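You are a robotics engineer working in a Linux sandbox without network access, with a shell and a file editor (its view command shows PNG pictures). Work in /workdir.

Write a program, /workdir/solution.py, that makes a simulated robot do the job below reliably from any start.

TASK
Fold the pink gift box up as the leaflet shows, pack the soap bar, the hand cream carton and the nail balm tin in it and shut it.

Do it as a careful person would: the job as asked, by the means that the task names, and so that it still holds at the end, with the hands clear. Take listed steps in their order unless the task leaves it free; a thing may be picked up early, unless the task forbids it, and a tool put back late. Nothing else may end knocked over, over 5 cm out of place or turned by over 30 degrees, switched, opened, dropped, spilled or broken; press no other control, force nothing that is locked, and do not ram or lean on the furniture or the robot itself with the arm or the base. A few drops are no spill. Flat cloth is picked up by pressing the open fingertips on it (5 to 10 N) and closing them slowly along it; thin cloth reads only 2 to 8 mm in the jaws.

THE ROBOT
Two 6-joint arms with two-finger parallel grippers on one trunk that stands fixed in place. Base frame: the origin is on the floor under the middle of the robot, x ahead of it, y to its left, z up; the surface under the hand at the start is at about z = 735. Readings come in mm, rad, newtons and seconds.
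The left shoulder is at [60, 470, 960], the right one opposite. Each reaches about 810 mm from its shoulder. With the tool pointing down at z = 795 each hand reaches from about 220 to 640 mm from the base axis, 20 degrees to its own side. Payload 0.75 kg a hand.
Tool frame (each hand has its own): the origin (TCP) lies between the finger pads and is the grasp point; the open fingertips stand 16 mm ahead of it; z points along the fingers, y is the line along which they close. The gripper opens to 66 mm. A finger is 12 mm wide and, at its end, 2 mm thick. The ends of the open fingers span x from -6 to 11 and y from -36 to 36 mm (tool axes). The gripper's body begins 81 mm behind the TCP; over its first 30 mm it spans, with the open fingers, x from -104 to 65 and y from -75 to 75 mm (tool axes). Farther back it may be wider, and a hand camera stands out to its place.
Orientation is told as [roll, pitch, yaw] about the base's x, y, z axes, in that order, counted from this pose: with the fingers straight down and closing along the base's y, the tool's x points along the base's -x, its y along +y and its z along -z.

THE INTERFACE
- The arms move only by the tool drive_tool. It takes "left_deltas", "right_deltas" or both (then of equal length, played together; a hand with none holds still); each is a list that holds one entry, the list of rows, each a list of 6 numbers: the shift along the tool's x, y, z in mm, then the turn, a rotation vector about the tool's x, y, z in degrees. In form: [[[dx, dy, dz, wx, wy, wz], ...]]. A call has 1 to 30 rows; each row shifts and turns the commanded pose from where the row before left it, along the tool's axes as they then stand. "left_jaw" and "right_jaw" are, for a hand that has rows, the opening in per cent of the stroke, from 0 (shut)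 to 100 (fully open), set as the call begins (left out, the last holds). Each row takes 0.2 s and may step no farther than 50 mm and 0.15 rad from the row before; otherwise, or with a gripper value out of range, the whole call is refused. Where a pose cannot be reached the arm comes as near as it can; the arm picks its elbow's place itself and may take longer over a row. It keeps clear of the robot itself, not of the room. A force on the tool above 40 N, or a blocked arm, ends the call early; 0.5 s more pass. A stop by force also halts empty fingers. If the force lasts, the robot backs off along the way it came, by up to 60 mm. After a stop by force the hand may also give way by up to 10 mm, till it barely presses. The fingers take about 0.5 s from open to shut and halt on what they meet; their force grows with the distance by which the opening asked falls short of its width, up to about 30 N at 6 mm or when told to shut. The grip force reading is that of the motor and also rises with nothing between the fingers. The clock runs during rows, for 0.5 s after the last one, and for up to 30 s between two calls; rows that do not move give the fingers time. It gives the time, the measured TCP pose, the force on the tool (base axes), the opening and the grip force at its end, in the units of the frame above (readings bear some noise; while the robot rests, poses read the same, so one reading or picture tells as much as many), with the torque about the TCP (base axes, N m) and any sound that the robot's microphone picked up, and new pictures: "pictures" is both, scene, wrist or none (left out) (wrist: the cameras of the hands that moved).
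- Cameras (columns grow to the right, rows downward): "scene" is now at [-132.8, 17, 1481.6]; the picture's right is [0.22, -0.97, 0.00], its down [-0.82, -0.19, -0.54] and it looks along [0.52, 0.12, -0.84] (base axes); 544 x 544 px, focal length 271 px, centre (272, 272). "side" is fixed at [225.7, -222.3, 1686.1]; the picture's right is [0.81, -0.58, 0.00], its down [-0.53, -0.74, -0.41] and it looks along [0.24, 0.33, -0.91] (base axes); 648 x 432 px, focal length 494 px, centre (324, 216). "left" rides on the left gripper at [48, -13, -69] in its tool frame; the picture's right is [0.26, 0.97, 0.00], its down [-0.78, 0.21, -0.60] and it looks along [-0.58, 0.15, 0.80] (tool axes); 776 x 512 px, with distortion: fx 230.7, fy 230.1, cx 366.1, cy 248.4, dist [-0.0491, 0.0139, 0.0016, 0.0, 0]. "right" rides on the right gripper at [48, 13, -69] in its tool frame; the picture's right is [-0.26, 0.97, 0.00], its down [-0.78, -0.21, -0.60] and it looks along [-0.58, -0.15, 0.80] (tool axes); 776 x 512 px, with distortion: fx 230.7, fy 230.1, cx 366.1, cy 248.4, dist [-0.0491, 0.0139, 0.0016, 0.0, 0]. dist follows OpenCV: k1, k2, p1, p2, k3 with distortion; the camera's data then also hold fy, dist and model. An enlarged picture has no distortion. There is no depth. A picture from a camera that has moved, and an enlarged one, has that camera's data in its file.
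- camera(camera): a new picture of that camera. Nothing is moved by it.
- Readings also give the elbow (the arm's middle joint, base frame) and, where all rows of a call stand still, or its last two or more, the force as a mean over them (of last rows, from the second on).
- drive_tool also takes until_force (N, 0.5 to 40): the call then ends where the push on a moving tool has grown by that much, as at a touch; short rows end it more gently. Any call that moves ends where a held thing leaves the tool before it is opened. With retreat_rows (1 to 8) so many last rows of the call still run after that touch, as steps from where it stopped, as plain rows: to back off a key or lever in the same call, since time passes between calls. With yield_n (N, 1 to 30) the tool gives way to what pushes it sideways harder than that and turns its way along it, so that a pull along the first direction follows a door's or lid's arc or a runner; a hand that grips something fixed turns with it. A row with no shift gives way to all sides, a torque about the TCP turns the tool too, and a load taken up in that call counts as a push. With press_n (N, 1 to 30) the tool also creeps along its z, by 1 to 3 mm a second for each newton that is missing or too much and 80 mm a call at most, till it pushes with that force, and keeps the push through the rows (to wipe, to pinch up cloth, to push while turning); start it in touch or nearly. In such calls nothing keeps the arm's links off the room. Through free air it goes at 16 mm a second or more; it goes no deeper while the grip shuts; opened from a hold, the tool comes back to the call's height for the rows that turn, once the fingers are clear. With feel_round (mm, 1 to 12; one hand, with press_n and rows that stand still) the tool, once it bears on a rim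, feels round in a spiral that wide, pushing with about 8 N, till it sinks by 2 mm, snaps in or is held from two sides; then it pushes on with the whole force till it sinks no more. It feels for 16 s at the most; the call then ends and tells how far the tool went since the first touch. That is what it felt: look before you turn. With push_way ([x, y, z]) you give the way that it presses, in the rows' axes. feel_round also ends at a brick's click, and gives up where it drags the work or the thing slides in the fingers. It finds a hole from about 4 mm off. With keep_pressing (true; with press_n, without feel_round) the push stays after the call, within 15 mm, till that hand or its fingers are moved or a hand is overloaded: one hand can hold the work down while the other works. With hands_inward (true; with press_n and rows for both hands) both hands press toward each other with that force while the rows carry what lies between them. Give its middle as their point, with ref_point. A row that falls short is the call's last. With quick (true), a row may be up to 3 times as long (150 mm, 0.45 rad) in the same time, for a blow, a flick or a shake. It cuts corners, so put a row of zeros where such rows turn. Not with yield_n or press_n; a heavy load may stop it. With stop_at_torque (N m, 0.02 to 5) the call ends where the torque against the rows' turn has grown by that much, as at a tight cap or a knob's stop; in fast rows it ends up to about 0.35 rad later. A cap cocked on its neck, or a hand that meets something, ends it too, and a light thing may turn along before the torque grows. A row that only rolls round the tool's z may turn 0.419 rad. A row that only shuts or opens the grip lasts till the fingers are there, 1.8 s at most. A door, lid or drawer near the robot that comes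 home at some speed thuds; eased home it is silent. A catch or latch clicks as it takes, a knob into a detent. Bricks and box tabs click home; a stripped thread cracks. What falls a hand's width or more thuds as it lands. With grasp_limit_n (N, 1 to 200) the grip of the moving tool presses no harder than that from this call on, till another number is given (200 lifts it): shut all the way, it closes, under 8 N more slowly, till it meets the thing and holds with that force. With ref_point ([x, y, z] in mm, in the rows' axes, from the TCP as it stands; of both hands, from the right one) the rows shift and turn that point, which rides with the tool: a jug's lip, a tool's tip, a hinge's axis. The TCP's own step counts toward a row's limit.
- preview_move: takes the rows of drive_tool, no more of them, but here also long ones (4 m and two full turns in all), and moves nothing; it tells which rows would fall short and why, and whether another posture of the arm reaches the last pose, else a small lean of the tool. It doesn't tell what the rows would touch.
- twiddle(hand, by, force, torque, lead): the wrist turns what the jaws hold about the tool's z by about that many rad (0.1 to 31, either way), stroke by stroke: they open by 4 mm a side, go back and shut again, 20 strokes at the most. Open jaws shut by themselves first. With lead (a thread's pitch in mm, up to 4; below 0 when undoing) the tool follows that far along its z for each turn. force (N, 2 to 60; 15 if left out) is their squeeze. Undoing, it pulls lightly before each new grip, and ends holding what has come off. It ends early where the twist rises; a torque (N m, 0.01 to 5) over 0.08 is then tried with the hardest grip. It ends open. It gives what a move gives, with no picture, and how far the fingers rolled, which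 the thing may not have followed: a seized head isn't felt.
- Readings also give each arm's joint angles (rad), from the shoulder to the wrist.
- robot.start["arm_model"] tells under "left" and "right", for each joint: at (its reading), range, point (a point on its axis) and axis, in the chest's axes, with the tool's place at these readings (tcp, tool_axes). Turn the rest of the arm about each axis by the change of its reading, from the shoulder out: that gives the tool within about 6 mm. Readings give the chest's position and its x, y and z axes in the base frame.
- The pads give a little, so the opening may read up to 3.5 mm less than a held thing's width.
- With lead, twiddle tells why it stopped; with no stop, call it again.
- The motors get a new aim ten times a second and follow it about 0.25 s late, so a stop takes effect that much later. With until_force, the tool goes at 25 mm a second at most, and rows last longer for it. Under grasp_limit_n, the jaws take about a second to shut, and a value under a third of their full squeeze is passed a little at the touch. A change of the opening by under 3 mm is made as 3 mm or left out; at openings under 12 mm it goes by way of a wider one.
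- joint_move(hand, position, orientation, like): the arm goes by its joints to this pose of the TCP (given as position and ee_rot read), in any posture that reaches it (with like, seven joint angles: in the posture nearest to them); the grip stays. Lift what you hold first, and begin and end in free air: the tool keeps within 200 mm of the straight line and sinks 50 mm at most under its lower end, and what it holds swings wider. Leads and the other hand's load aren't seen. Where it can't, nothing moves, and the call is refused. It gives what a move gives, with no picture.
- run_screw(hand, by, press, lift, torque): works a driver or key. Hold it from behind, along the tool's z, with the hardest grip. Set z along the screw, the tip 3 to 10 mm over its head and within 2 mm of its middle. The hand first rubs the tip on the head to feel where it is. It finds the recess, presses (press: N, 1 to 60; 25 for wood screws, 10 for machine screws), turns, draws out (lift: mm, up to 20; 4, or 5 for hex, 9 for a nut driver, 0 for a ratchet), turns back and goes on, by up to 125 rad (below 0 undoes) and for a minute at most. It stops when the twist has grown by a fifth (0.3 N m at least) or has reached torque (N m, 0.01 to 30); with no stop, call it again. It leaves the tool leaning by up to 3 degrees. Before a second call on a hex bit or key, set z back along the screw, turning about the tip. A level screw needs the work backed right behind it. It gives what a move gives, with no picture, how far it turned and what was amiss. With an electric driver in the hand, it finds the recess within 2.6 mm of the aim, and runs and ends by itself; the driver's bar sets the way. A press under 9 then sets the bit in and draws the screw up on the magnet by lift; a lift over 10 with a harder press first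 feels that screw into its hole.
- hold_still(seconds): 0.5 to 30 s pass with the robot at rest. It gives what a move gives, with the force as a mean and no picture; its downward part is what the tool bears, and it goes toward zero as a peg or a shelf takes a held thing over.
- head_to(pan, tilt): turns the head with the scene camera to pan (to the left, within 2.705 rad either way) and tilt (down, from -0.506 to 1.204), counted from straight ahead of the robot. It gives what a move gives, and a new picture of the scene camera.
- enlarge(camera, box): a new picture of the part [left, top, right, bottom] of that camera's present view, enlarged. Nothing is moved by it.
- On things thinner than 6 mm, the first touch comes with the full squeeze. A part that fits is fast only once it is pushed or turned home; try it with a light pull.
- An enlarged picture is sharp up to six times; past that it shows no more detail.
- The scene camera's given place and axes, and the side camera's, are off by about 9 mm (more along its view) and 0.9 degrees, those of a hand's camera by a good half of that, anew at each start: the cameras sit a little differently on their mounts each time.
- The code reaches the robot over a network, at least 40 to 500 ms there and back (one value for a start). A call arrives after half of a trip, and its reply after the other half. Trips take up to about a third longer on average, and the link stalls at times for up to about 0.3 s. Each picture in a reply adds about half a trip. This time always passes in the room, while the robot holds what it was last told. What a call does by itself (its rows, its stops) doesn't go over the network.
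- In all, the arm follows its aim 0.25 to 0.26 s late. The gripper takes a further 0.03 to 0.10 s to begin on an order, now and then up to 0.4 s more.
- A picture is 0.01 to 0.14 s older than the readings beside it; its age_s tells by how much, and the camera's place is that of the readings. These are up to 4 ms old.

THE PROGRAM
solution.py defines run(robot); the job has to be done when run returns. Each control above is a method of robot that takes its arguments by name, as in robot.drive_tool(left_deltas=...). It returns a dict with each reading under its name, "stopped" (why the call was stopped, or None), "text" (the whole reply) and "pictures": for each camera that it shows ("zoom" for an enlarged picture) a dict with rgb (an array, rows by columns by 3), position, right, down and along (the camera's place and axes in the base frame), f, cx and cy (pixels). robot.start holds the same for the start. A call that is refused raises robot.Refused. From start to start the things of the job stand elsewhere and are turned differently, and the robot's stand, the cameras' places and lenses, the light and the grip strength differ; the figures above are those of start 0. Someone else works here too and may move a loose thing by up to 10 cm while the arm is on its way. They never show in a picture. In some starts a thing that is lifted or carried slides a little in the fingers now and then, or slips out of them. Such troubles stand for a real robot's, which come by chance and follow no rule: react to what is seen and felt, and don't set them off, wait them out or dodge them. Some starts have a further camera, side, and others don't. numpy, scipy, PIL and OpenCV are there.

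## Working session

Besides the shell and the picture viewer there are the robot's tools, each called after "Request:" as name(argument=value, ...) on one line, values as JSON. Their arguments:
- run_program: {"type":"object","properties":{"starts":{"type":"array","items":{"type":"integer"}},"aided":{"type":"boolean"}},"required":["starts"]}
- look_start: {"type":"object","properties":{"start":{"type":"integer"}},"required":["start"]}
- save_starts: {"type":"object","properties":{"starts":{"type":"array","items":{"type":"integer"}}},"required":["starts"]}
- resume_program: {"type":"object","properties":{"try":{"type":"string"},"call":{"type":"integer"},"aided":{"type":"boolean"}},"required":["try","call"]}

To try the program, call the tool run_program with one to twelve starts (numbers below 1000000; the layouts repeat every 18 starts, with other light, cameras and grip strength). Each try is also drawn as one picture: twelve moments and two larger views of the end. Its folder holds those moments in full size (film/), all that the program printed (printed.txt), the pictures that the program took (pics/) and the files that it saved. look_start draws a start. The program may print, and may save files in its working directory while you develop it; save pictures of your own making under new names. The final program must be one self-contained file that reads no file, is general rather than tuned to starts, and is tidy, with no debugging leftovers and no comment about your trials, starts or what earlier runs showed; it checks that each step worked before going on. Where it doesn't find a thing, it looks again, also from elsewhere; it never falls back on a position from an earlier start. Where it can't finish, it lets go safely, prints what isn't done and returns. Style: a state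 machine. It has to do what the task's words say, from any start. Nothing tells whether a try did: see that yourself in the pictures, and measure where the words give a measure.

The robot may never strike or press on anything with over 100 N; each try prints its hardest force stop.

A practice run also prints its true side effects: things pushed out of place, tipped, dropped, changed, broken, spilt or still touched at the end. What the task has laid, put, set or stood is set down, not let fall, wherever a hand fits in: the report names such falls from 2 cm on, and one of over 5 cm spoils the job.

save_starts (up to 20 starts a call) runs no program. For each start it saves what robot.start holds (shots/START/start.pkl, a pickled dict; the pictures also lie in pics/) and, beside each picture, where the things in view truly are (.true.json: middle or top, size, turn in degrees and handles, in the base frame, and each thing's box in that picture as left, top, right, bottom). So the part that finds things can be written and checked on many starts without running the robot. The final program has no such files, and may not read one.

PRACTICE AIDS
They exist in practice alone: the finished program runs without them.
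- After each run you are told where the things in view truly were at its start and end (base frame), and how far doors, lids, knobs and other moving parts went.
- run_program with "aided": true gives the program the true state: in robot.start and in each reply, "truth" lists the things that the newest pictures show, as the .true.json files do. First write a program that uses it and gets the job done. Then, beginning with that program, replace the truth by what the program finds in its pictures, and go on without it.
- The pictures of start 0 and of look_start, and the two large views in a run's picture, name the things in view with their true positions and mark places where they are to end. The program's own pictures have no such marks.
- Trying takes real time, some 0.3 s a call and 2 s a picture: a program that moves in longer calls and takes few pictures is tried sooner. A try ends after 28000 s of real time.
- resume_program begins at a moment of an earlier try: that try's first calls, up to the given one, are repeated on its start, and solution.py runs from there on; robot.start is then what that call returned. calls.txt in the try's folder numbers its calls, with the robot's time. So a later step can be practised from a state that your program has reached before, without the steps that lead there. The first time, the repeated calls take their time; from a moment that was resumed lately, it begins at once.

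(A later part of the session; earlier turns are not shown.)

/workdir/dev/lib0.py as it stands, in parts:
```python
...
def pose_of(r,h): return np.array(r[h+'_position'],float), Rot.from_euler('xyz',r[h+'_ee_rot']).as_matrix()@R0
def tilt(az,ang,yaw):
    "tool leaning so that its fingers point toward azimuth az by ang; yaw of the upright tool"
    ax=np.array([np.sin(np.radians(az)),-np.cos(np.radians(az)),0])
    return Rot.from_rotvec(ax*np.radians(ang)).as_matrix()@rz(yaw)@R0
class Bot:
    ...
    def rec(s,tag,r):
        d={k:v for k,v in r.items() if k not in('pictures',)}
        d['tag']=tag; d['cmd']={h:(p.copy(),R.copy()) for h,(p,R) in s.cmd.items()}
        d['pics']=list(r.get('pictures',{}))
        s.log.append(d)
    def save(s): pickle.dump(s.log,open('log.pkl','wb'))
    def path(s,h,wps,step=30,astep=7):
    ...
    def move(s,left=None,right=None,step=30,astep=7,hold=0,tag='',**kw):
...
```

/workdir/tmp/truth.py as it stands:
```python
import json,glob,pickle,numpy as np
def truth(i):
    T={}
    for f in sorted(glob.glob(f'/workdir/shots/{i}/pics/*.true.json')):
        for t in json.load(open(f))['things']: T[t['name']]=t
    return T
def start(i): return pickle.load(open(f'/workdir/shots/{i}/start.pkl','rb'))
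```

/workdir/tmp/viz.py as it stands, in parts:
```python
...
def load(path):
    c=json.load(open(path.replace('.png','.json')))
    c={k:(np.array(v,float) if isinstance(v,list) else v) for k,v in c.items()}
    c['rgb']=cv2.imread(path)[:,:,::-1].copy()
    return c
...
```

```bash
cd /workdir; cat > dev/kin.py <<'E'
def rodr(a,t):
    K=np.array([[0,-a[2],a[1]],[a[2],0,-a[0]],[-a[1],a[0],0]])
    return np.eye(3)+np.sin(t)*K+(1-np.cos(t))*K@K
def logR(R): return cv2.Rodrigues(np.ascontiguousarray(R))[0].ravel()
def expR(w): return cv2.Rodrigues(np.array(w,float))[0]
class Chain:
    J=[0,1,3,4,5,6]
    def __init__(s,start,h):
        m=start['arm_model'][h]; C=np.array(start['chest axes'],float).T; o=np.array(start['chest position'],float)
        s.at=np.array(m['at'])[s.J]; s.range=np.array(m['range'])[s.J]
        s.pts=np.array(m['point'])[s.J]@C.T+o
        ax=np.array(m['axis'])[s.J]@C.T; s.ax=ax/np.linalg.norm(ax,axis=1)[:,None]
        s.tcp=C@np.array(m['tcp'])+o
        U,_,V=np.linalg.svd(C@np.array(m['tool_axes']).T); s.R=U@V
    def frames(s,q):
        R=np.eye(3); t=np.zeros(3); P=[];A=[]
        for i in range(6):
            P.append(R@s.pts[i]+t); A.append(R@s.ax[i])
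            Q=rodr(s.ax[i],q[i]-s.at[i]); t=t+R@(s.pts[i]-Q@s.pts[i]); R=R@Q
        return R@s.tcp+t,R@s.R,np.array(P),np.array(A)
    def fk(s,q): return s.frames(q)[:2]
    def jac(s,q):
        p,R,P,A=s.frames(q)
        return p,R,np.vstack([np.cross(A,p-P).T,A.T])
    def ik(s,p,R,q0,it=30):
        q=np.array(q0,float); W=np.array([1,1,1,200,200,200.])
        for _ in range(it):
            a,B,J=s.jac(q); e=np.r_[p-a,logR(R@B.T)]*W
            if np.abs(e).max()<0.01: break
            J=J*W[:,None]
            d=np.linalg.solve(J.T@J+4*np.eye(6),J.T@e)
            q=np.clip(q+d*min(1,0.4/np.abs(d).max()),s.range[:,0],s.range[:,1])
        return q,np.linalg.norm(e)
def joints(r,h): return np.array(r[h+'_joint angles'])[Chain.J]
E
cat > tmp/an1.py <<'E'
exec(open('dev/lib0.py').read()); exec(open('dev/kin.py').read())
np.set_printoptions(suppress=True,linewidth=200,precision=2)
L=pickle.load(open('runs/003_start0/log.pkl','rb'))
for h in('left','right'):
    c=Chain(L[0],h)
    for r in L[3:12]+L[-3:]:
        q=joints(r,h); p,R=pose_of(r,h); a,B,J=c.jac(q)
        qm,_=c.ik(p,R,q); qc,_=c.ik(*r['cmd'][h],q)
        J[:3]/=1000
        tau=J.T@np.r_[r[h+'_wrist_force'],r[h+'_wrist_torque']]
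        print(h,(a-p).round(1),np.degrees(logR(B@R.T)).round(2),'dq mrad',((qc-qm)*1000).round(1),'tau',tau)
E
python3 tmp/an1.py
```

```text
left [-0.4  0.2 -0.4] [ 0.09  0.03 -0.02] dq mrad [-0.2 -0.2  0.4 -0.  -0.1 -0.2] tau [-0.15  0.26  0.44 -0.06  0.17  0.01]
left [-0.1 -0.  -0.2] [ 0.1  -0.03 -0.03] dq mrad [  0.1 -16.3  -5.5  -0.9  -0.9   0.4] tau [ 0.19  0.52  0.16  0.05 -0.2  -0.02]
left [ 0.1  0.  -0. ] [ 0.01 -0.06 -0.02] dq mrad [-0.8  1.9  5.9 -0.  -7.8 -0.8] tau [-0.1  -0.3  -0.67 -0.04 -0.33  0.02]
left [ 0.2 -0.1 -0.1] [ 0.02 -0.06  0.03] dq mrad [ -0.6 -13.4 -15.9  -0.2   7.3   0.7] tau [-0.15  0.87  0.53 -0.1  -0.07 -0.01]
left [ 0.2 -0.1 -0.2] [ 0.02 -0.06  0.03] dq mrad [-0.6  5.7  9.2 -0.1 -7.8  0.4] tau [ 0.33 -0.4  -0.49  0.09 -0.14  0.  ]
left [ 0.   0.  -0.3] [0.07 0.04 0.02] dq mrad [ -0.8 -12.5 -13.5   0.4   9.    0.5] tau [-0.02  0.91  0.74 -0.01  0.08  0.01]
left [ 0.2 -0.3  0.4] [-0.07 -0.15  0.04] dq mrad [-0.3  3.1  9.8 -0.2 -3.   0.7] tau [ 0.04 -0.45 -0.62  0.02 -0.22  0.  ]
left [-0.1  0.2  1. ] [-0.   -0.03  0.02] dq mrad [ -1.  -15.6 -17.4   0.4  13.2   0.4] tau [ 0.05  0.28  0.34  0.01  0.06 -0.02]
left [ 0.5 -0.3  0.1] [-0.07 -0.04  0.04] dq mrad [-1.2  3.1  9.5  1.2 -1.3 -0.5] tau [-0.32 -0.48 -0.47 -0.17 -0.08  0.  ]
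left [0.7 0.1 0.3] [-0.09 -0.05  0.13] dq mrad [ 4.1  6.  12.1 -0.9 -8.7  4.6] tau [ 0.08 -0.6  -0.68  0.02 -0.2  -0.01]
left [0.5 0.2 0.2] [-0.09 -0.01  0.18] dq mrad [ 4.   6.  10.5  1.8 -6.7  2.9] tau [-0.38 -0.46 -0.68 -0.09 -0.25  0.01]
left [0.5 0.2 0.2] [-0.09 -0.01  0.06] dq mrad [ 4.   6.  10.5  1.9 -6.7  0.9] tau [-0.51 -0.79 -0.37 -0.12  0.09  0.02]
right [ 0.1  0.5 -0. ] [ 0.02 -0.06 -0.04] dq mrad [0. 0. 0. 0. 0. 0.] tau [ 0.09 -0.26 -0.02  0.03  0.14  0.02]
right [-0.2  0.2 -0.4] [-0.1   0.15  0.08] dq mrad [  1.2  12.4 -22.4  -1.1  12.1  -3.8] tau [ 0.33  0.09  0.8   0.16  0.59 -0.  ]
right [ 0.4  0.1 -0.2] [ 0.04  0.04 -0.05] dq mrad [ -3.8 -23.1  14.5   1.3  -3.3   0.2] tau [-0.14  0.06 -0.75 -0.06 -0.55  0.02]
right [ 0.4 -0.1 -0.1] [0.01 0.03 0.02] dq mrad [-1.2  6.2 -7.8 -0.7  0.8 -6.2] tau [-0.24  0.5   1.16 -0.09  0.65 -0.02]
right [-0.2  0.3 -0.1] [-0.04 -0.    0.07] dq mrad [ -1.9 -11.9   7.3  -0.1  -6.    2.2] tau [-0.38  0.01 -1.15 -0.18 -0.82  0.01]
right [0.6 0.  0.6] [ 0.09 -0.04 -0.04] dq mrad [ -1.5  14.6 -20.   -0.3   6.8  -6.5] tau [-0.01  0.56  1.23  0.03  0.69  0.01]
right [ 0.  -0.   0.2] [ 0.02 -0.   -0.05] dq mrad [ -5.1 -15.9   8.7   0.6  -4.1  -1. ] tau [-0.36 -0.16 -0.95 -0.14 -0.6  -0.  ]
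right [ 0.4 -0.3  0.5] [ 0.06  0.01 -0.04] dq mrad [ -1.8  12.1 -19.   -0.3   8.3  -6.8] tau [0.15 0.51 0.95 0.09 0.48 0.01]
right [ 0.3  0.1 -0.5] [0.   0.08 0.07] dq mrad [ -1.8 -15.7   7.7   1.3  -4.    0.2] tau [ 0.09  0.37 -0.87  0.08 -0.81 -0.01]
right [-0.1  0.4  0.3] [-0.   -0.03  0.07] dq mrad [  1.4 -15.5   4.9  -0.   -2.9   1.5] tau [-0.23  0.36 -0.85 -0.08 -0.75  0.01]
right [0.  0.1 0.6] [ 0.07  0.02 -0.16] dq mrad [ -1.   11.4  -2.6   5.1 -14.5   0.1] tau [ 0.    0.16  0.66 -0.05  0.47 -0.04]
right [0.2 0.6 0.5] [ 0.07  0.   -0.09] dq mrad [ -0.6 -19.8  -5.6   4.7   2.6  -0.2] tau [ 0.01  0.42  0.19 -0.07 -0.1  -0.02]
```

```bash
cd /workdir; cat > dev/e2.py <<'E'
def run(robot):
    b=Bot(robot); H=('left','right'); C={h:Chain(robot.start,h) for h in H}
    for post in ({'left':([330,150,860],tilt(0,0,0)),'right':([330,-150,860],tilt(0,0,0))},
                 {'left':([420,100,830],tilt(-45,35,-45)),'right':([400,-80,830],tilt(50,45,50))}):
        b.move(**{h:[post[h]] for h in H},hold=2,tag='go')
        q0={h:C[h].ik(*b.cmd[h],joints(b.last,h))[0] for h in H}
        seq=list(range(0,13))+list(range(11,-13,-1))+list(range(-11,1))
        for sg in ([1,1,1,1,1,1],[1,1,-1,1,1,1]):
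          for k in seq:
            b.move(**{h:[C[h].fk(q0[h]+0.004*k*np.array(sg))] for h in H},tag='sweep')
        for n in (3,10):
          for k in (1,-1,1,-1):
            qa={h:C[h].ik(*b.cmd[h],joints(b.last,h))[0] for h in H}
            b.move(**{h:[C[h].fk(qa[h]+(q0[h]+0.04*k-qa[h])*(i+1)/n) for i in range(n)] for h in H},tag='ramp')
            b.rec('wait',robot.hold_still(seconds=1))
    b.save()
E
cat dev/lib0.py dev/kin.py dev/e2.py > solution.py
```

```text
(no output)
```

Request:
run_program(starts=[2])

```text
start 2: the program ran to its end; ended at 303 s after 230 calls; force stops 0; side effects: none; picture: runs/004_start2/film.png
truly, at the start (base frame, mm): pink gift box middle [312.0, 28.0, 736.0], turned -80.0 degrees; soap bar middle [482.0, -274.0, 749.0], turned 122.0 degrees; pink gift box inside top [313.0, 28.0, 737.0], turned -80.0 degrees; hand cream carton middle [402.0, -215.0, 749.0], turned -156.0 degrees; nail balm tin middle [401.0, -314.0, 748.0], turned 116.0 degrees; pink gift box back wall middle [396.0, 43.0, 736.0], turned to -0.0 degrees (shut 90.0, open 0.0); pink gift box right side middle [332.0, -82.0, 736.0], turned to -0.0 degrees (shut 90.0, open 0.0); pink gift box right back ear middle [415.0, -67.0, 736.0], turned to 0.0 degrees (shut 90.0, open 0.0); pink gift box front wall middle [227.0, 12.0, 736.0], turned to -0.0 degrees (shut 90.0, open 0.0); pink gift box lid middle [477.0, 58.0, 736.0], turned to -0.0 degrees (shut 90.0, open 0.0); pink gift box left side middle [291.0, 138.0, 736.0], turned to -0.0 degrees (shut 90.0, open 0.0); pink gift box left back ear middle [375.0, 153.0, 736.0], turned to 0.0 degrees (shut 90.0, open 0.0); pink gift box wall top middle [199.0, 7.0, 736.0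], turned to -0.0 degrees (shut 90.0, open 0.0); pink gift box right front ear middle [247.0, -98.0, 736.0], turned to -0.0 degrees (shut 90.0, open 0.0); pink gift box right lid wing middle [498.0, -41.0, 736.0], turned to 0.0 degrees (shut 90.0, open 0.0); pink gift box left lid wing middle [461.0, 159.0, 736.0], turned to 0.0 degrees (shut 90.0, open 0.0)
truly, at the end (base frame, mm): pink gift box middle [312.0, 28.0, 736.0], turned -80.0 degrees; soap bar middle [482.0, -274.0, 749.0], turned 122.0 degrees; pink gift box inside top [313.0, 28.0, 737.0], turned -80.0 degrees; hand cream carton middle [402.0, -215.0, 749.0], turned -156.0 degrees; nail balm tin middle [401.0, -314.0, 748.0], turned 116.0 degrees; pink gift box right back ear middle [415.0, -67.0, 736.0], turned to 0.0 degrees (shut 90.0, open 0.0); pink gift box lid middle [477.0, 58.0, 736.0], turned to -0.0 degrees (shut 90.0, open 0.0); pink gift box left lid wing middle [461.0, 159.0, 736.0], turned to 0.0 degrees (shut 90.0, open 0.0); pink gift box back wall middle [396.0, 43.0, 736.0], turned to -0.0 degrees (shut 90.0, open 0.0); pink gift box right lid wing middle [498.0, -41.0, 736.0], turned to 0.0 degrees (shut 90.0, open 0.0); pink gift box right side middle [332.0, -82.0, 736.0], turned to -0.0 degrees (shut 90.0, open 0.0); pink gift box left back ear middle [375.0, 153.0, 736.0], turned to 0.0 degrees (shut 90.0, open 0.0); pink gift box lid flap middle [553.0, 72.0, 736.0], turned to -0.0 degrees (shut 90.0, open 0.0); pink gift box left side middle [291.0, 138.0, 736.0], turned to -0.0 degrees (shut 90.0, open 0.0); gift goods tray middle [426.0, -262.0, 739.0], turned 116.0 degrees; pink gift box right front ear middle [247.0, -98.0, 736.0], turned to -0.0 degrees (shut 90.0,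 open 0.0)
truly, parts that move: pink gift box back wall turns from 90 (shut) to 0 (open) degrees: -0 at the start, -0 to -0 on the way, -0 at the end; pink gift box right side turns from 90 (shut) to 0 (open) degrees: -0 at the start, -0 to -0 on the way, -0 at the end; pink gift box right back ear turns from 90 (shut) to 0 (open) degrees: 0 at the start, 0 to 0 on the way, 0 at the end; pink gift box front wall turns from 90 (shut) to 0 (open) degrees: -0 at the start, -0 to -0 on the way, -0 at the end; pink gift box lid turns from 90 (shut) to 0 (open) degrees: -0 at the start, -0 to -0 on the way, -0 at the end; pink gift box left side turns from 90 (shut) to 0 (open) degrees: -0 at the start, -0 to -0 on the way, -0 at the end; pink gift box left back ear turns from 90 (shut) to 0 (open) degrees: 0 at the start, 0 to 0 on the way, 0 at the end; pink gift box wall top turns from 90 (shut) to 0 (open) degrees: -0 at the start, -0 to -0 on the way, -0 at the end
```

```bash
cd /workdir; python3 -c "import matplotlib; print(matplotlib.__version__)"
```

```text
Traceback (most recent call last):
  File "<string>", line 1, in <module>
    import matplotlib; print(matplotlib.__version__)
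    ^^^^^^^^^^^^^^^^^
ModuleNotFoundError: No module named 'matplotlib'
```

```bash
cd /workdir; cat > tmp/an2.py <<'E'
exec(open('dev/lib0.py').read()); exec(open('dev/kin.py').read())
np.set_printoptions(suppress=True,linewidth=200,precision=1)
L=pickle.load(open('runs/004_start2/log.pkl','rb'))
im=np.full((1000,1400,3),255,np.uint8)
for hi,h in enumerate(('left','right')):
    c=Chain(L[0],h); D=[];Q=[];T=[]
    for r in L:
        q=joints(r,h); p,R=pose_of(r,h); a,B,J=c.jac(q)
        qm,_=c.ik(p,R,q); qc,_=c.ik(*r['cmd'][h],q)
        J[:3]/=1000
        T.append(J.T@np.r_[r[h+'_wrist_force'],r[h+'_wrist_torque']])
        D.append((qc-qm)*1000); Q.append(qc)
    D=np.array(D);Q=np.array(Q);T=np.array(T)
    for j in range(6):
        y0=80+j*160; x0=hi*700
        cv2.line(im,(x0,y0),(x0+690,y0),(150,150,150))
        for e in(-20,-10,10,20): cv2.line(im,(x0,y0+e*3),(x0+690,y0+e*3),(230,230,230))
        cv2.polylines(im,[np.c_[x0+np.arange(len(D))*3,y0-3*D[:,j]].astype(np.int32)],False,(255,0,0))
        cv2.polylines(im,[np.c_[x0+np.arange(len(D))*3,y0-40*T[:,j]].astype(np.int32)],False,(0,0,255))
        print(h,j,'tau/dq',(T[:,j]@D[:,j])/(D[:,j]@D[:,j])*1000, np.corrcoef(T[:,j],D[:,j])[0,1].round(2))
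cv2.imwrite('tmp/a.png',im)
E
python3 tmp/an2.py
```

```text
left 0 tau/dq -7.762072014639265 -0.06
left 1 tau/dq -28.24687883091323 -0.68
left 2 tau/dq -56.11105388799005 -0.79
left 3 tau/dq -0.18193683537383837 0.0
left 4 tau/dq 1.4144319485722772 0.09
left 5 tau/dq -0.26195416373848723 -0.17
right 0 tau/dq -1.37642239983041 -0.08
right 1 tau/dq -6.415333686916928 -0.39
right 2 tau/dq -16.887209297768784 -0.46
right 3 tau/dq 0.002754794732304508 0.01
right 4 tau/dq 0.02383031712789836 -0.13
right 5 tau/dq -0.001907275774436689 -0.02
```

View /workdir/tmp/a.png

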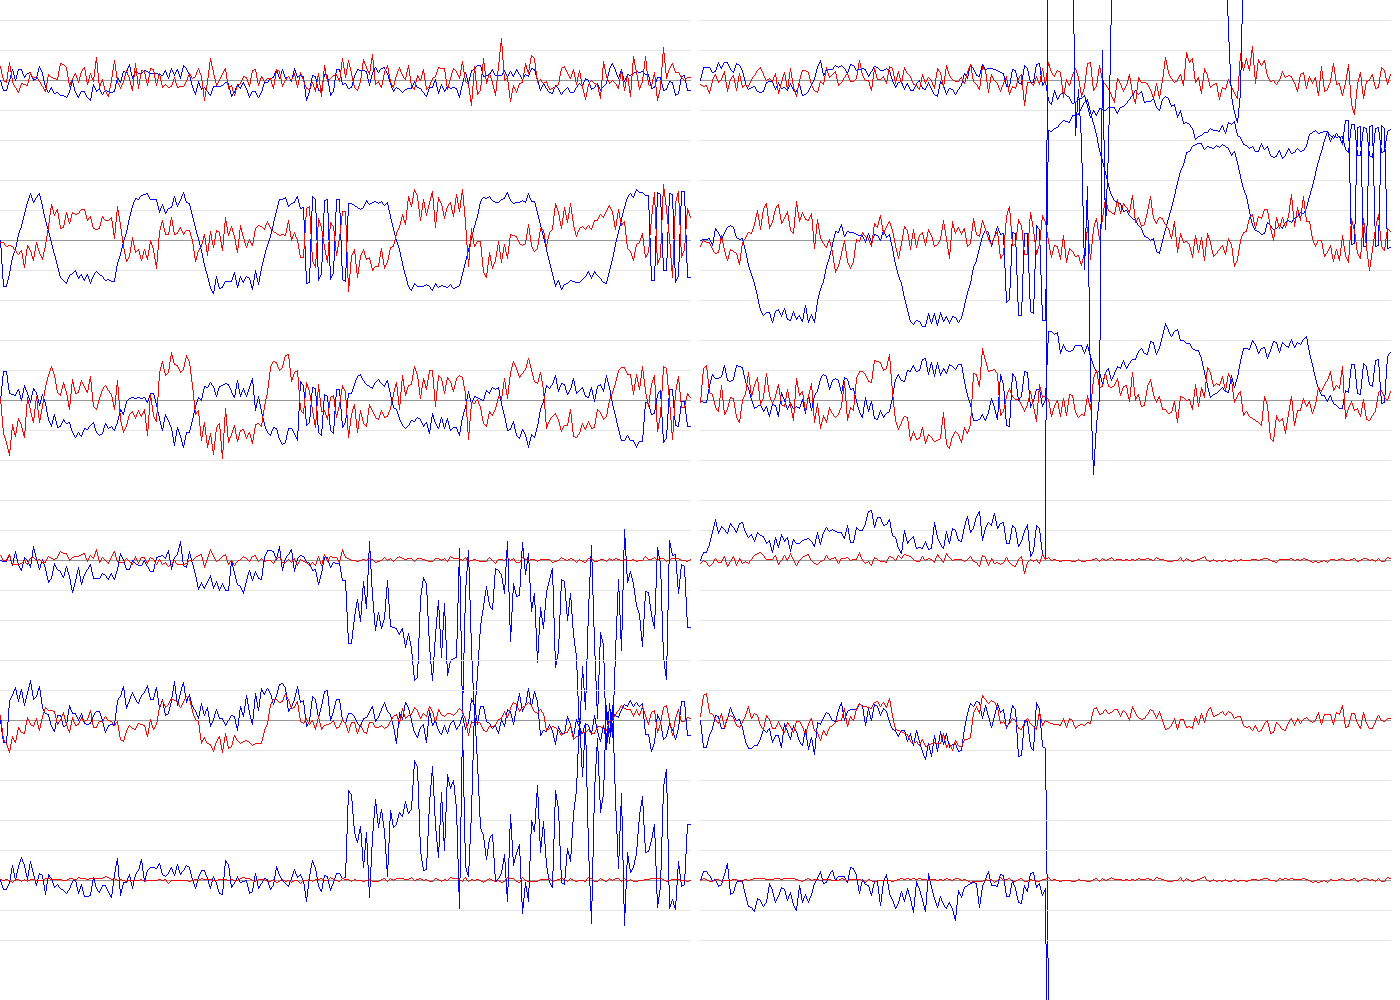

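```bash
cd /workdir; python3 - <<'E'
exec(open('dev/lib0.py').read()); exec(open('dev/kin.py').read())
np.set_printoptions(suppress=True,linewidth=200,precision=2)
L=pickle.load(open('runs/004_start2/log.pkl','rb'))
for i in (115,116,117,130,160,200):
    r=L[i]; print(i,r['tag'],r['right_joint angles'],r['left_joint angles'],r['right_position'],r['cmd']['right'][0], [l for l in r['text'].split('\n') if not l.startswith(('left_','right_','chest','head','clock'))])
print([round(b['clock']-a['clock'],1) for a,b in zip(L[:20],L[1:21])])
E
```

```text
115 wait [0.831, 0.356, 0.0, 1.717, -0.04, 0.984, 0.831] [0.831, 0.342, 0.0, 1.726, -0.031, 0.976, 0.827] [361.8, -149.6, 876.7] [ 364.58 -146.79  888.76] []
116 go [0.853, 0.421, 0.0, 1.974, -0.67, 0.031, 0.733] [0.806, 0.447, 0.0, 1.88, -0.03, 0.188, 0.04] [399.7, -86.0, 839.7] [400. -80. 830.] ["right hand out of reach, approached as far as the arm can: row 9 (row 9: the arm can't take that pose from this posture; short by 9.0 mm and 0.105 rad)", "left joints allow a turn about the tool's z of: [3.142, -2.967]", "right joints allow a turn about the tool's z of: [2.793, -5.061]"]
117 sweep [0.853, 0.421, 0.0, 1.976, -0.674, 0.031, 0.735] [0.806, 0.447, 0.0, 1.88, -0.026, 0.188, 0.04] [399.6, -86.0, 839.6] [400. -80. 830.] ["left joints allow a turn about the tool's z of: [3.142, -2.967]", "right joints allow a turn about the tool's z of: [3.142, -4.712]"]
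130 sweep [0.902, 0.457, 0.0, 2.026, -0.194, 0.073, 0.347] [0.848, 0.496, 0.0, 1.923, 0.007, 0.234, 0.093] [359.4, -95.0, 799.0] [365.15 -90.25 788.53] ["left joints allow a turn about the tool's z of: [3.142, -2.967]", "right joints allow a turn about the tool's z of: [2.793, -3.665]"]
160 sweep [0.838, 0.414, 0.0, 1.957, -0.644, 0.024, 0.677] [0.778, 0.428, 0.0, 1.861, -0.051, 0.168, 0.026] [410.7, -85.3, 849.6] [415.18 -77.   850.08] ["left joints allow a turn about the tool's z of: [3.142, -3.142]", "right joints allow a turn about the tool's z of: [3.142, -4.363]"]
200 sweep [0.831, 0.407, 0.0, 2.018, -0.864, 0.023, 0.864] [0.766, 0.433, 0.0, 1.916, -0.068, 0.159, 0.002] [399.4, -103.8, 832.9] [410.28 -95.47 842.77] ["left joints allow a turn about the tool's z of: [3.142, -3.142]", "right joints allow a turn about the tool's z of: [3.142, -6.109]"]
[3.0, 1.1, 1.1, 1.1, 1.3, 1.1, 1.1, 1.2, 1.2, 1.1, 1.3, 1.1, 1.1, 1.1, 1.1, 1.2, 1.1, 1.1, 1.1, 1.2]
```

```bash
cd /workdir; cat > dev/e3.py <<'E'
def jgo(b,C,h,q1,**kw):
    q0=C[h].ik(*b.cmd[h],joints(b.last,h))[0]
    n=int(np.ceil(np.abs(q1-q0).max()/0.05))+1
    return b.move(**{h:[C[h].fk(q0+(q1-q0)*(i+1)/n) for i in range(n)]},step=48,astep=8.5,**kw)
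def run(robot):
    b=Bot(robot); H=('left','right'); C={h:Chain(robot.start,h) for h in H}
    rng=np.random.default_rng(1)
    c=np.array([t for t in robot.start['truth'] if t['name']=='pink gift box'][0]['centre'])
    park={'left':([330,430,1000],tilt(0,0,0)),'right':([330,-430,1000],tilt(0,0,0))}
    b.move(**{h:[park[h]] for h in H},tag='park',pictures='both')
    b.rec('zoom',robot.enlarge(camera='scene',box=[190,160,360,330]))
    for h in H:
        s=1 if h=='left' else -1
        k=0; qp=joints(b.last,h)
        while k<16:
            p=c+[rng.uniform(10,140),rng.uniform(-70,70)+s*20,rng.uniform(90,190)]
            R=tilt(rng.uniform(-180,180),rng.uniform(0,35),rng.uniform(-110,110)-s*40)
            q,e=C[h].ik(p,R,qp,60)
            if e>0.1 or q[4]<0.35 or abs(q[3])>1.2 or q[2]>2.7 or abs(q[5])>2.8: continue
            k+=1
            r=jgo(b,C,h,q,hold=2,tag='view',pictures='wrist')
            if 'short' in r['text']: print(r['text'])
        jgo(b,C,h,qp,tag='park')
    b.save()
E
cat dev/lib0.py dev/kin.py dev/e3.py > solution.py
```

```text
(no output)
```

Request:
run_program(starts=[2,5], aided=true)

```text
start 2: the program ran to its end; ended at 258 s after 52 calls; force stops 0; side effects: none; picture: runs/005_start2/film.png
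truly, at the start (base frame, mm): pink gift box middle [312.0, 28.0, 736.0], turned -80.0 degrees; soap bar middle [482.0, -274.0, 749.0], turned 122.0 degrees; pink gift box inside top [313.0, 28.0, 737.0], turned -80.0 degrees; hand cream carton middle [402.0, -215.0, 749.0], turned -156.0 degrees; nail balm tin middle [401.0, -314.0, 748.0], turned 116.0 degrees; pink gift box back wall middle [396.0, 43.0, 736.0], turned to -0.0 degrees (shut 90.0, open 0.0); pink gift box right side middle [332.0, -82.0, 736.0], turned to -0.0 degrees (shut 90.0, open 0.0); pink gift box right back ear middle [415.0, -67.0, 736.0], turned to 0.0 degrees (shut 90.0, open 0.0); pink gift box front wall middle [227.0, 12.0, 736.0], turned to -0.0 degrees (shut 90.0, open 0.0); pink gift box lid middle [477.0, 58.0, 736.0], turned to -0.0 degrees (shut 90.0, open 0.0); pink gift box left side middle [291.0, 138.0, 736.0], turned to -0.0 degrees (shut 90.0, open 0.0); pink gift box left back ear middle [375.0, 153.0, 736.0], turned to 0.0 degrees (shut 90.0, open 0.0); pink gift box wall top middle [199.0, 7.0, 736.0], turned to -0.0 degrees (shut 90.0, open 0.0); pink gift box right front ear middle [247.0, -98.0, 736.0], turned to -0.0 degrees (shut 90.0, open 0.0); pink gift box right lid wing middle [498.0, -41.0, 736.0], turned to 0.0 degrees (shut 90.0, open 0.0); pink gift box left lid wing middle [461.0, 159.0, 736.0], turned to 0.0 degrees (shut 90.0, open 0.0)
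truly, at the end (base frame, mm): pink gift box middle [312.0, 28.0, 736.0], turned -80.0 degrees; soap bar middle [482.0, -274.0, 749.0], turned 122.0 degrees; pink gift box inside top [313.0, 28.0, 737.0], turned -80.0 degrees; hand cream carton middle [402.0, -215.0, 749.0], turned -156.0 degrees; nail balm tin middle [401.0, -314.0, 748.0], turned 116.0 degrees; gift goods tray middle [426.0, -262.0, 739.0], turned 116.0 degrees; pink gift box left back ear middle [375.0, 153.0, 736.0], turned to 0.0 degrees (shut 90.0, open 0.0); pink gift box left side middle [291.0, 138.0, 736.0], turned to -0.0 degrees (shut 90.0, open 0.0); pink gift box left lid wing middle [461.0, 159.0, 736.0], turned to 0.0 degrees (shut 90.0, open 0.0); pink gift box left front ear middle [206.0, 122.0, 736.0], turned to -0.0 degrees (shut 90.0, open 0.0); pink gift box right front ear middle [247.0, -98.0, 736.0], turned to -0.0 degrees (shut 90.0, open 0.0); pink gift box right side middle [332.0, -82.0, 736.0], turned to -0.0 degrees (shut 90.0, open 0.0)
truly, parts that move: pink gift box back wall turns from 90 (shut) to 0 (open) degrees: -0 at the start, -0 to -0 on the way, -0 at the end; pink gift box right side turns from 90 (shut) to 0 (open) degrees: -0 at the start, -0 to -0 on the way, -0 at the end; pink gift box right back ear turns from 90 (shut) to 0 (open) degrees: 0 at the start, 0 to 0 on the way, 0 at the end; pink gift box front wall turns from 90 (shut) to 0 (open) degrees: -0 at the start, -0 to -0 on the way, -0 at the end; pink gift box lid turns from 90 (shut) to 0 (open) degrees: -0 at the start, -0 to -0 on the way, -0 at the end; pink gift box left side turns from 90 (shut) to 0 (open) degrees: -0 at the start, -0 to -0 on the way, -0 at the end; pink gift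 box left back ear turns from 90 (shut) to 0 (open) degrees: 0 at the start, 0 to 0 on the way, 0 at the end; pink gift box wall top turns from 90 (shut) to 0 (open) degrees: -0 at the start, -0 to -0 on the way, -0 at the end

start 5: the program ran to its end; ended at 259 s after 55 calls; force stops 0; side effects: none; picture: runs/005_start5/film.png
truly, at the start (base frame, mm): pink gift box middle [344.0, 34.0, 736.0], turned -71.0 degrees; soap bar middle [568.0, -235.0, 749.0], turned 152.0 degrees; pink gift box inside top [345.0, 34.0, 737.0], turned -71.0 degrees; hand cream carton middle [470.0, -223.0, 749.0], turned -126.0 degrees; nail balm tin middle [517.0, -309.0, 748.0], turned 146.0 degrees; gift goods tray middle [513.0, -252.0, 739.0], turned 146.0 degrees; pink gift box back wall middle [425.0, 62.0, 736.0], turned to -0.0 degrees (shut 90.0, open 0.0); pink gift box front wall middle [263.0, 6.0, 736.0], turned to -0.0 degrees (shut 90.0, open 0.0); pink gift box left side middle [307.0, 140.0, 736.0], turned to -0.0 degrees (shut 90.0, open 0.0); pink gift box wall top middle [236.0, -4.0, 736.0], turned to -0.0 degrees (shut 90.0, open 0.0); pink gift box left back ear middle [387.0, 167.0, 736.0], turned to 0.0 degrees (shut 90.0, open 0.0); pink gift box right side middle [380.0, -72.0, 736.0], turned to -0.0 degrees (shut 90.0, open 0.0); pink gift box left front ear middle [225.0, 111.0, 736.0], turned to -0.0 degrees (shut 90.0, open 0.0); pink gift box right back ear middle [460.0, -44.0, 736.0], turned to 0.0 degrees (shut 90.0, open 0.0); pink gift box inner wall middle [209.0, -13.0, 736.0], turned to -0.0 degrees (shut 90.0, open 0.0); pink gift box right front ear middle [298.0, -100.0, 736.0], turned to -0.0 degrees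 (shut 90.0, open 0.0)
truly, at the end (base frame, mm): pink gift box middle [344.0, 34.0, 736.0], turned -71.0 degrees; soap bar middle [568.0, -235.0, 749.0], turned 152.0 degrees; pink gift box inside top [345.0, 34.0, 737.0], turned -71.0 degrees; hand cream carton middle [470.0, -223.0, 749.0], turned -126.0 degrees; nail balm tin middle [517.0, -309.0, 748.0], turned 146.0 degrees; gift goods tray middle [513.0, -252.0, 739.0], turned 146.0 degrees; pink gift box left back ear middle [387.0, 167.0, 736.0], turned to 0.0 degrees (shut 90.0, open 0.0); pink gift box left lid wing middle [472.0, 186.0, 736.0], turned to 0.0 degrees (shut 90.0, open 0.0); pink gift box left side middle [307.0, 140.0, 736.0], turned to -0.0 degrees (shut 90.0, open 0.0); pink gift box right front ear middle [298.0, -100.0, 736.0], turned to -0.0 degrees (shut 90.0, open 0.0); pink gift box left front ear middle [225.0, 111.0, 736.0], turned to -0.0 degrees (shut 90.0, open 0.0); pink gift box right side middle [380.0, -72.0, 736.0], turned to -0.0 degrees (shut 90.0, open 0.0)
truly, parts that move: pink gift box back wall turns from 90 (shut) to 0 (open) degrees: -0 at the start, -0 to -0 on the way, -0 at the end; pink gift box front wall turns from 90 (shut) to 0 (open) degrees: -0 at the start, -0 to -0 on the way, -0 at the end; pink gift box left side turns from 90 (shut) to 0 (open) degrees: -0 at the start, -0 to -0 on the way, -0 at the end; pink gift box wall top turns from 90 (shut) to 0 (open) degrees: -0 at the start, -0 to -0 on the way, -0 at the end; pink gift box left back ear turns from 90 (shut) to 0 (open) degrees: 0 at the start, 0 to 0 on the way, 0 at the end; pink gift box right side turns from 90 (shut) to 0 (open) degrees: -0 at the start, -0 to -0 on the way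, -0 at the end; pink gift box left front ear turns from 90 (shut) to 0 (open) degrees: -0 at the start, -0 to -0 on the way, -0 at the end; pink gift box right back ear turns from 90 (shut) to 0 (open) degrees: 0 at the start, 0 to 0 on the way, 0 at the end
```

```bash
cd /workdir; ls runs; ls runs/005_start2/pics | grep png | tr '\n' ' '; python3 -c "
import cv2,glob,numpy as np
F=sorted(glob.glob('runs/005_start2/pics/*left.png'))[2:14]
ims=[cv2.resize(cv2.imread(f),(465,307),interpolation=cv2.INTER_AREA) for f in F]
cv2.imwrite('tmp/a.png',np.vstack([np.hstack(ims[r*3:r*3+3]) for r in range(3)]))"
```

```text
002_start0
003_start0
004_start2
005_start2
005_start5
000_left.png 000_right.png 000_scene.png 000_side.png 001_left.png 001_right.png 001_scene.png 002_zoom.png 003_left.png 005_left.png 008_left.png 009_left.png 011_left.png 012_left.png 014_left.png 015_left.png 019_left.png 022_left.png 023_left.png 027_left.png 028_left.png 030_left.png 034_left.png 035_left.png 041_right.png 046_right.png 047_right.png 049_right.png 050_right.png 052_right.png 053_right.png 055_right.png 059_right.png 063_right.png 066_right.png 067_right.png 068_right.png 070_right.png 071_right.png 075_right.png 
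```

View /workdir/tmp/a.png

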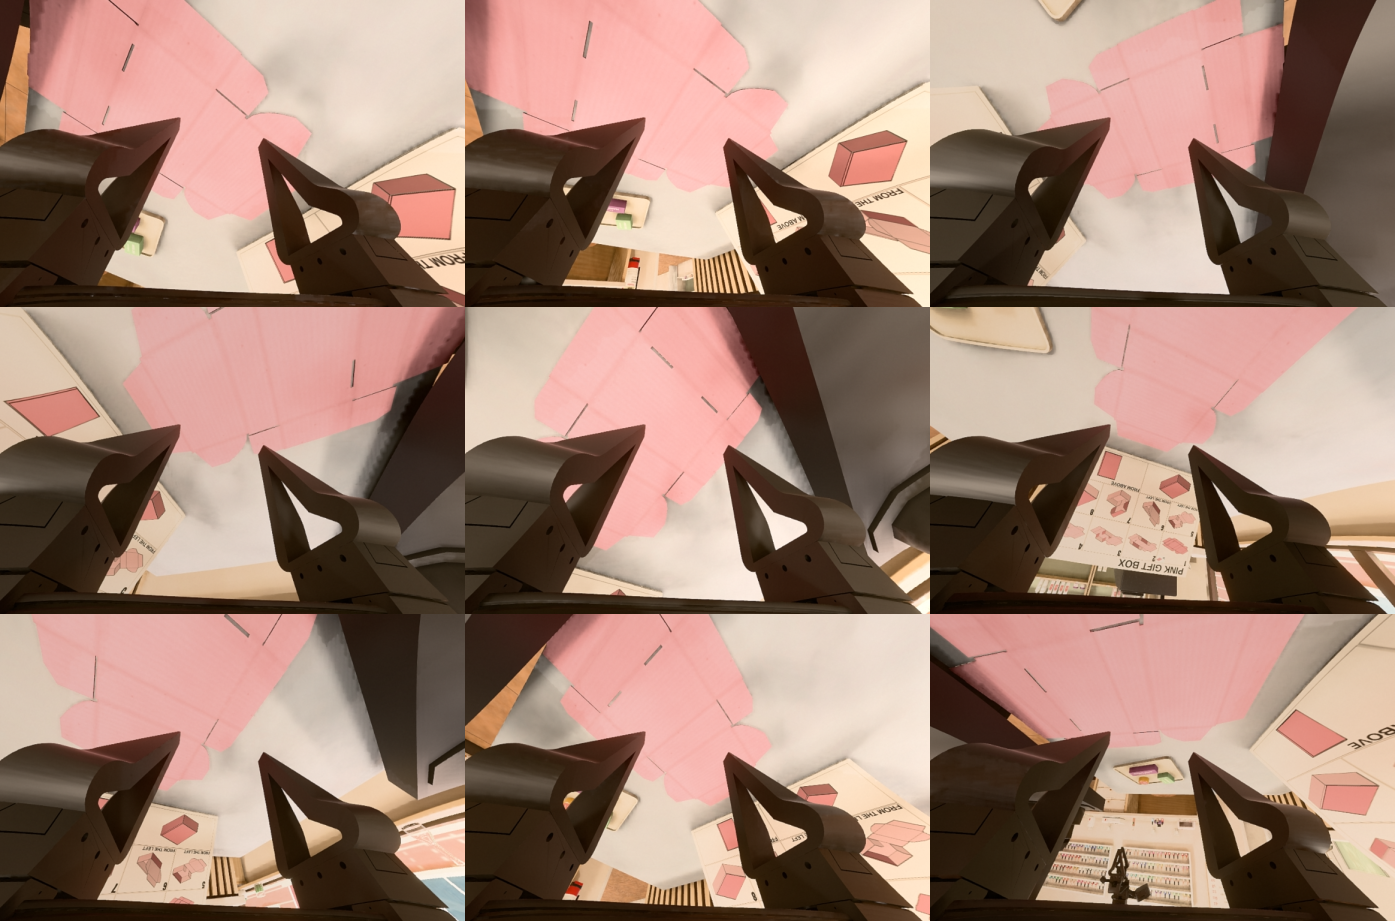

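```bash
cd /workdir; cat > tmp/an3.py <<'E'
import sys; sys.path.insert(0,'tmp')
from truth import *
np.set_printoptions(suppress=True,linewidth=200,precision=2)
def pts(T):
    D={}
    for n,t in T.items():
        if 'pink' in n and 'centre' in t:
            D[n+' c']=t['centre']
            if 'pivot' in t: D[n+' p']=t['pivot']
            if 'handles' in t: D[n+' h']=t['handles'][0]
    return {k:np.array(v[:2]) for k,v in D.items()}
TT=[truth(i) for i in range(18)]; P=[pts(T) for T in TT]
pose=[[*T['pink gift box']['centre'][:2],np.radians(T['pink gift box']['yaw'])] for T in TT]
def R(a): return np.array([[np.cos(a),-np.sin(a)],[np.sin(a),np.cos(a)]])
for it in range(10):
    M={}
    for p,(x,y,a) in zip(P,pose):
        for k,v in p.items(): M.setdefault(k,[]).append(R(a).T@(v-[x,y]))
    N={k:len(v) for k,v in M.items()}
    M={k:np.mean(v,0) for k,v in M.items()}
    S={}
    for k,v in M.items():
        k2=k.replace('left','right') if 'left' in k else k.replace('right','left')
        S[k]=(v+M.get(k2,v*[-1,1])*[-1,1])/2
    o=S['pink gift box c'].copy()
    for k in S: S[k]=S[k]-o
    for i,p in enumerate(P):
        A=np.array([S[k] for k in p]);B=np.array([p[k] for k in p]); a0=A-A.mean(0);b0=B-B.mean(0)
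        a=np.arctan2((a0[:,0]*b0[:,1]-a0[:,1]*b0[:,0]).sum(),(a0*b0).sum())
        pose[i]=[*(B.mean(0)-R(a)@A.mean(0)),a]
for k in sorted(S):
    if 'left' not in k: print(k,S[k],N[k])
print([ (round(x,1),round(y,1),round(np.degrees(a),2)) for x,y,a in np.array(pose).tolist()])
np.save('tmp/poses.npy',np.array(pose))
for i,T in enumerate(TT):
    for n,t in T.items():
        if 'leaflet' in n or 'tray' in n: print(i,n,t['centre'],t['size'],t['yaw'],t.get('tilt'))
E
python3 tmp/an3.py
```

```text
pink gift box back wall c [ 0.   85.85] 18
pink gift box back wall p [ 0.   59.76] 18
pink gift box c [0. 0.] 18
pink gift box front wall c [  0.   -85.58] 16
pink gift box front wall p [  0.   -59.51] 16
pink gift box inner wall c [   0.   -141.94] 8
pink gift box inner wall h [   0.   -159.54] 8
pink gift box inner wall p [   0.   -116.17] 8
pink gift box lid c [  0.   167.83] 15
pink gift box lid flap c [  0.   245.61] 7
pink gift box lid flap h [  0.  260.7] 7
pink gift box lid flap p [  0.   223.92] 7
pink gift box lid p [  0.   111.53] 15
pink gift box right back ear c [111.64  85.09] 17
pink gift box right back ear h [104.28 106.2 ] 17
pink gift box right back ear p [112.44  57.21] 17
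pink gift box right front ear c [111.68 -86.32] 15
pink gift box right front ear h [ 104.44 -109.05] 15
pink gift box right front ear p [112.4  -57.21] 15
pink gift box right lid wing c [101.73 171.06] 9
pink gift box right lid wing h [119.54 183.91] 9
pink gift box right lid wing p [ 82.59 168.18] 9
pink gift box right side c [112.14   0.06] 18
pink gift box right side p [85.98  0.  ] 18
pink gift box wall top c [   0. -114.] 11
pink gift box wall top p [   0.   -111.54] 11
[(322.7, 89.7, np.float64(-52.33)), (359.3, 98.5, np.float64(-65.17)), (311.6, 27.4, np.float64(-79.57)), (337.3, 19.3, np.float64(-51.34)), (326.2, 66.9, np.float64(-54.4)), (343.7, 33.2, np.float64(-70.94)), (333.8, 70.4, np.float64(-54.91)), (329.5, 217.1, np.float64(-30.57)), (326.6, 226.9, np.float64(-55.35)), (354.2, 64.6, np.float64(-57.97)), (359.8, -26.6, np.float64(-50.29)), (337.3, 142.3, np.float64(-25.86)), (261.4, 169.7, np.float64(-48.72)), (274.2, 148.6, np.float64(-80.49)), (279.7, -8.8, np.float64(-103.77)), (359.8, 235.9, np.float64(-55.07)), (316.1, 255.3, np.float64(-66.26)), (334.7, 166.4, np.float64(-51.08))]
5 gift goods tray [513.0, -252.0, 739.0] [180.0, 200.0, 9.0] 146.0 0
8 gift goods tray [501.0, 33.0, 740.0] [180.0, 200.0, 9.0] -176.0 0
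9 gift goods tray [476.0, -296.0, 739.0] [180.0, 200.0, 9.0] -85.0 0
15 gift goods tray [531.0, -101.0, 739.0] [180.0, 200.0, 9.0] -32.0 0
16 gift box leaflet [601.0, 528.0, 868.0] [420.0, 193.0, 265.0] -40.0 0
```

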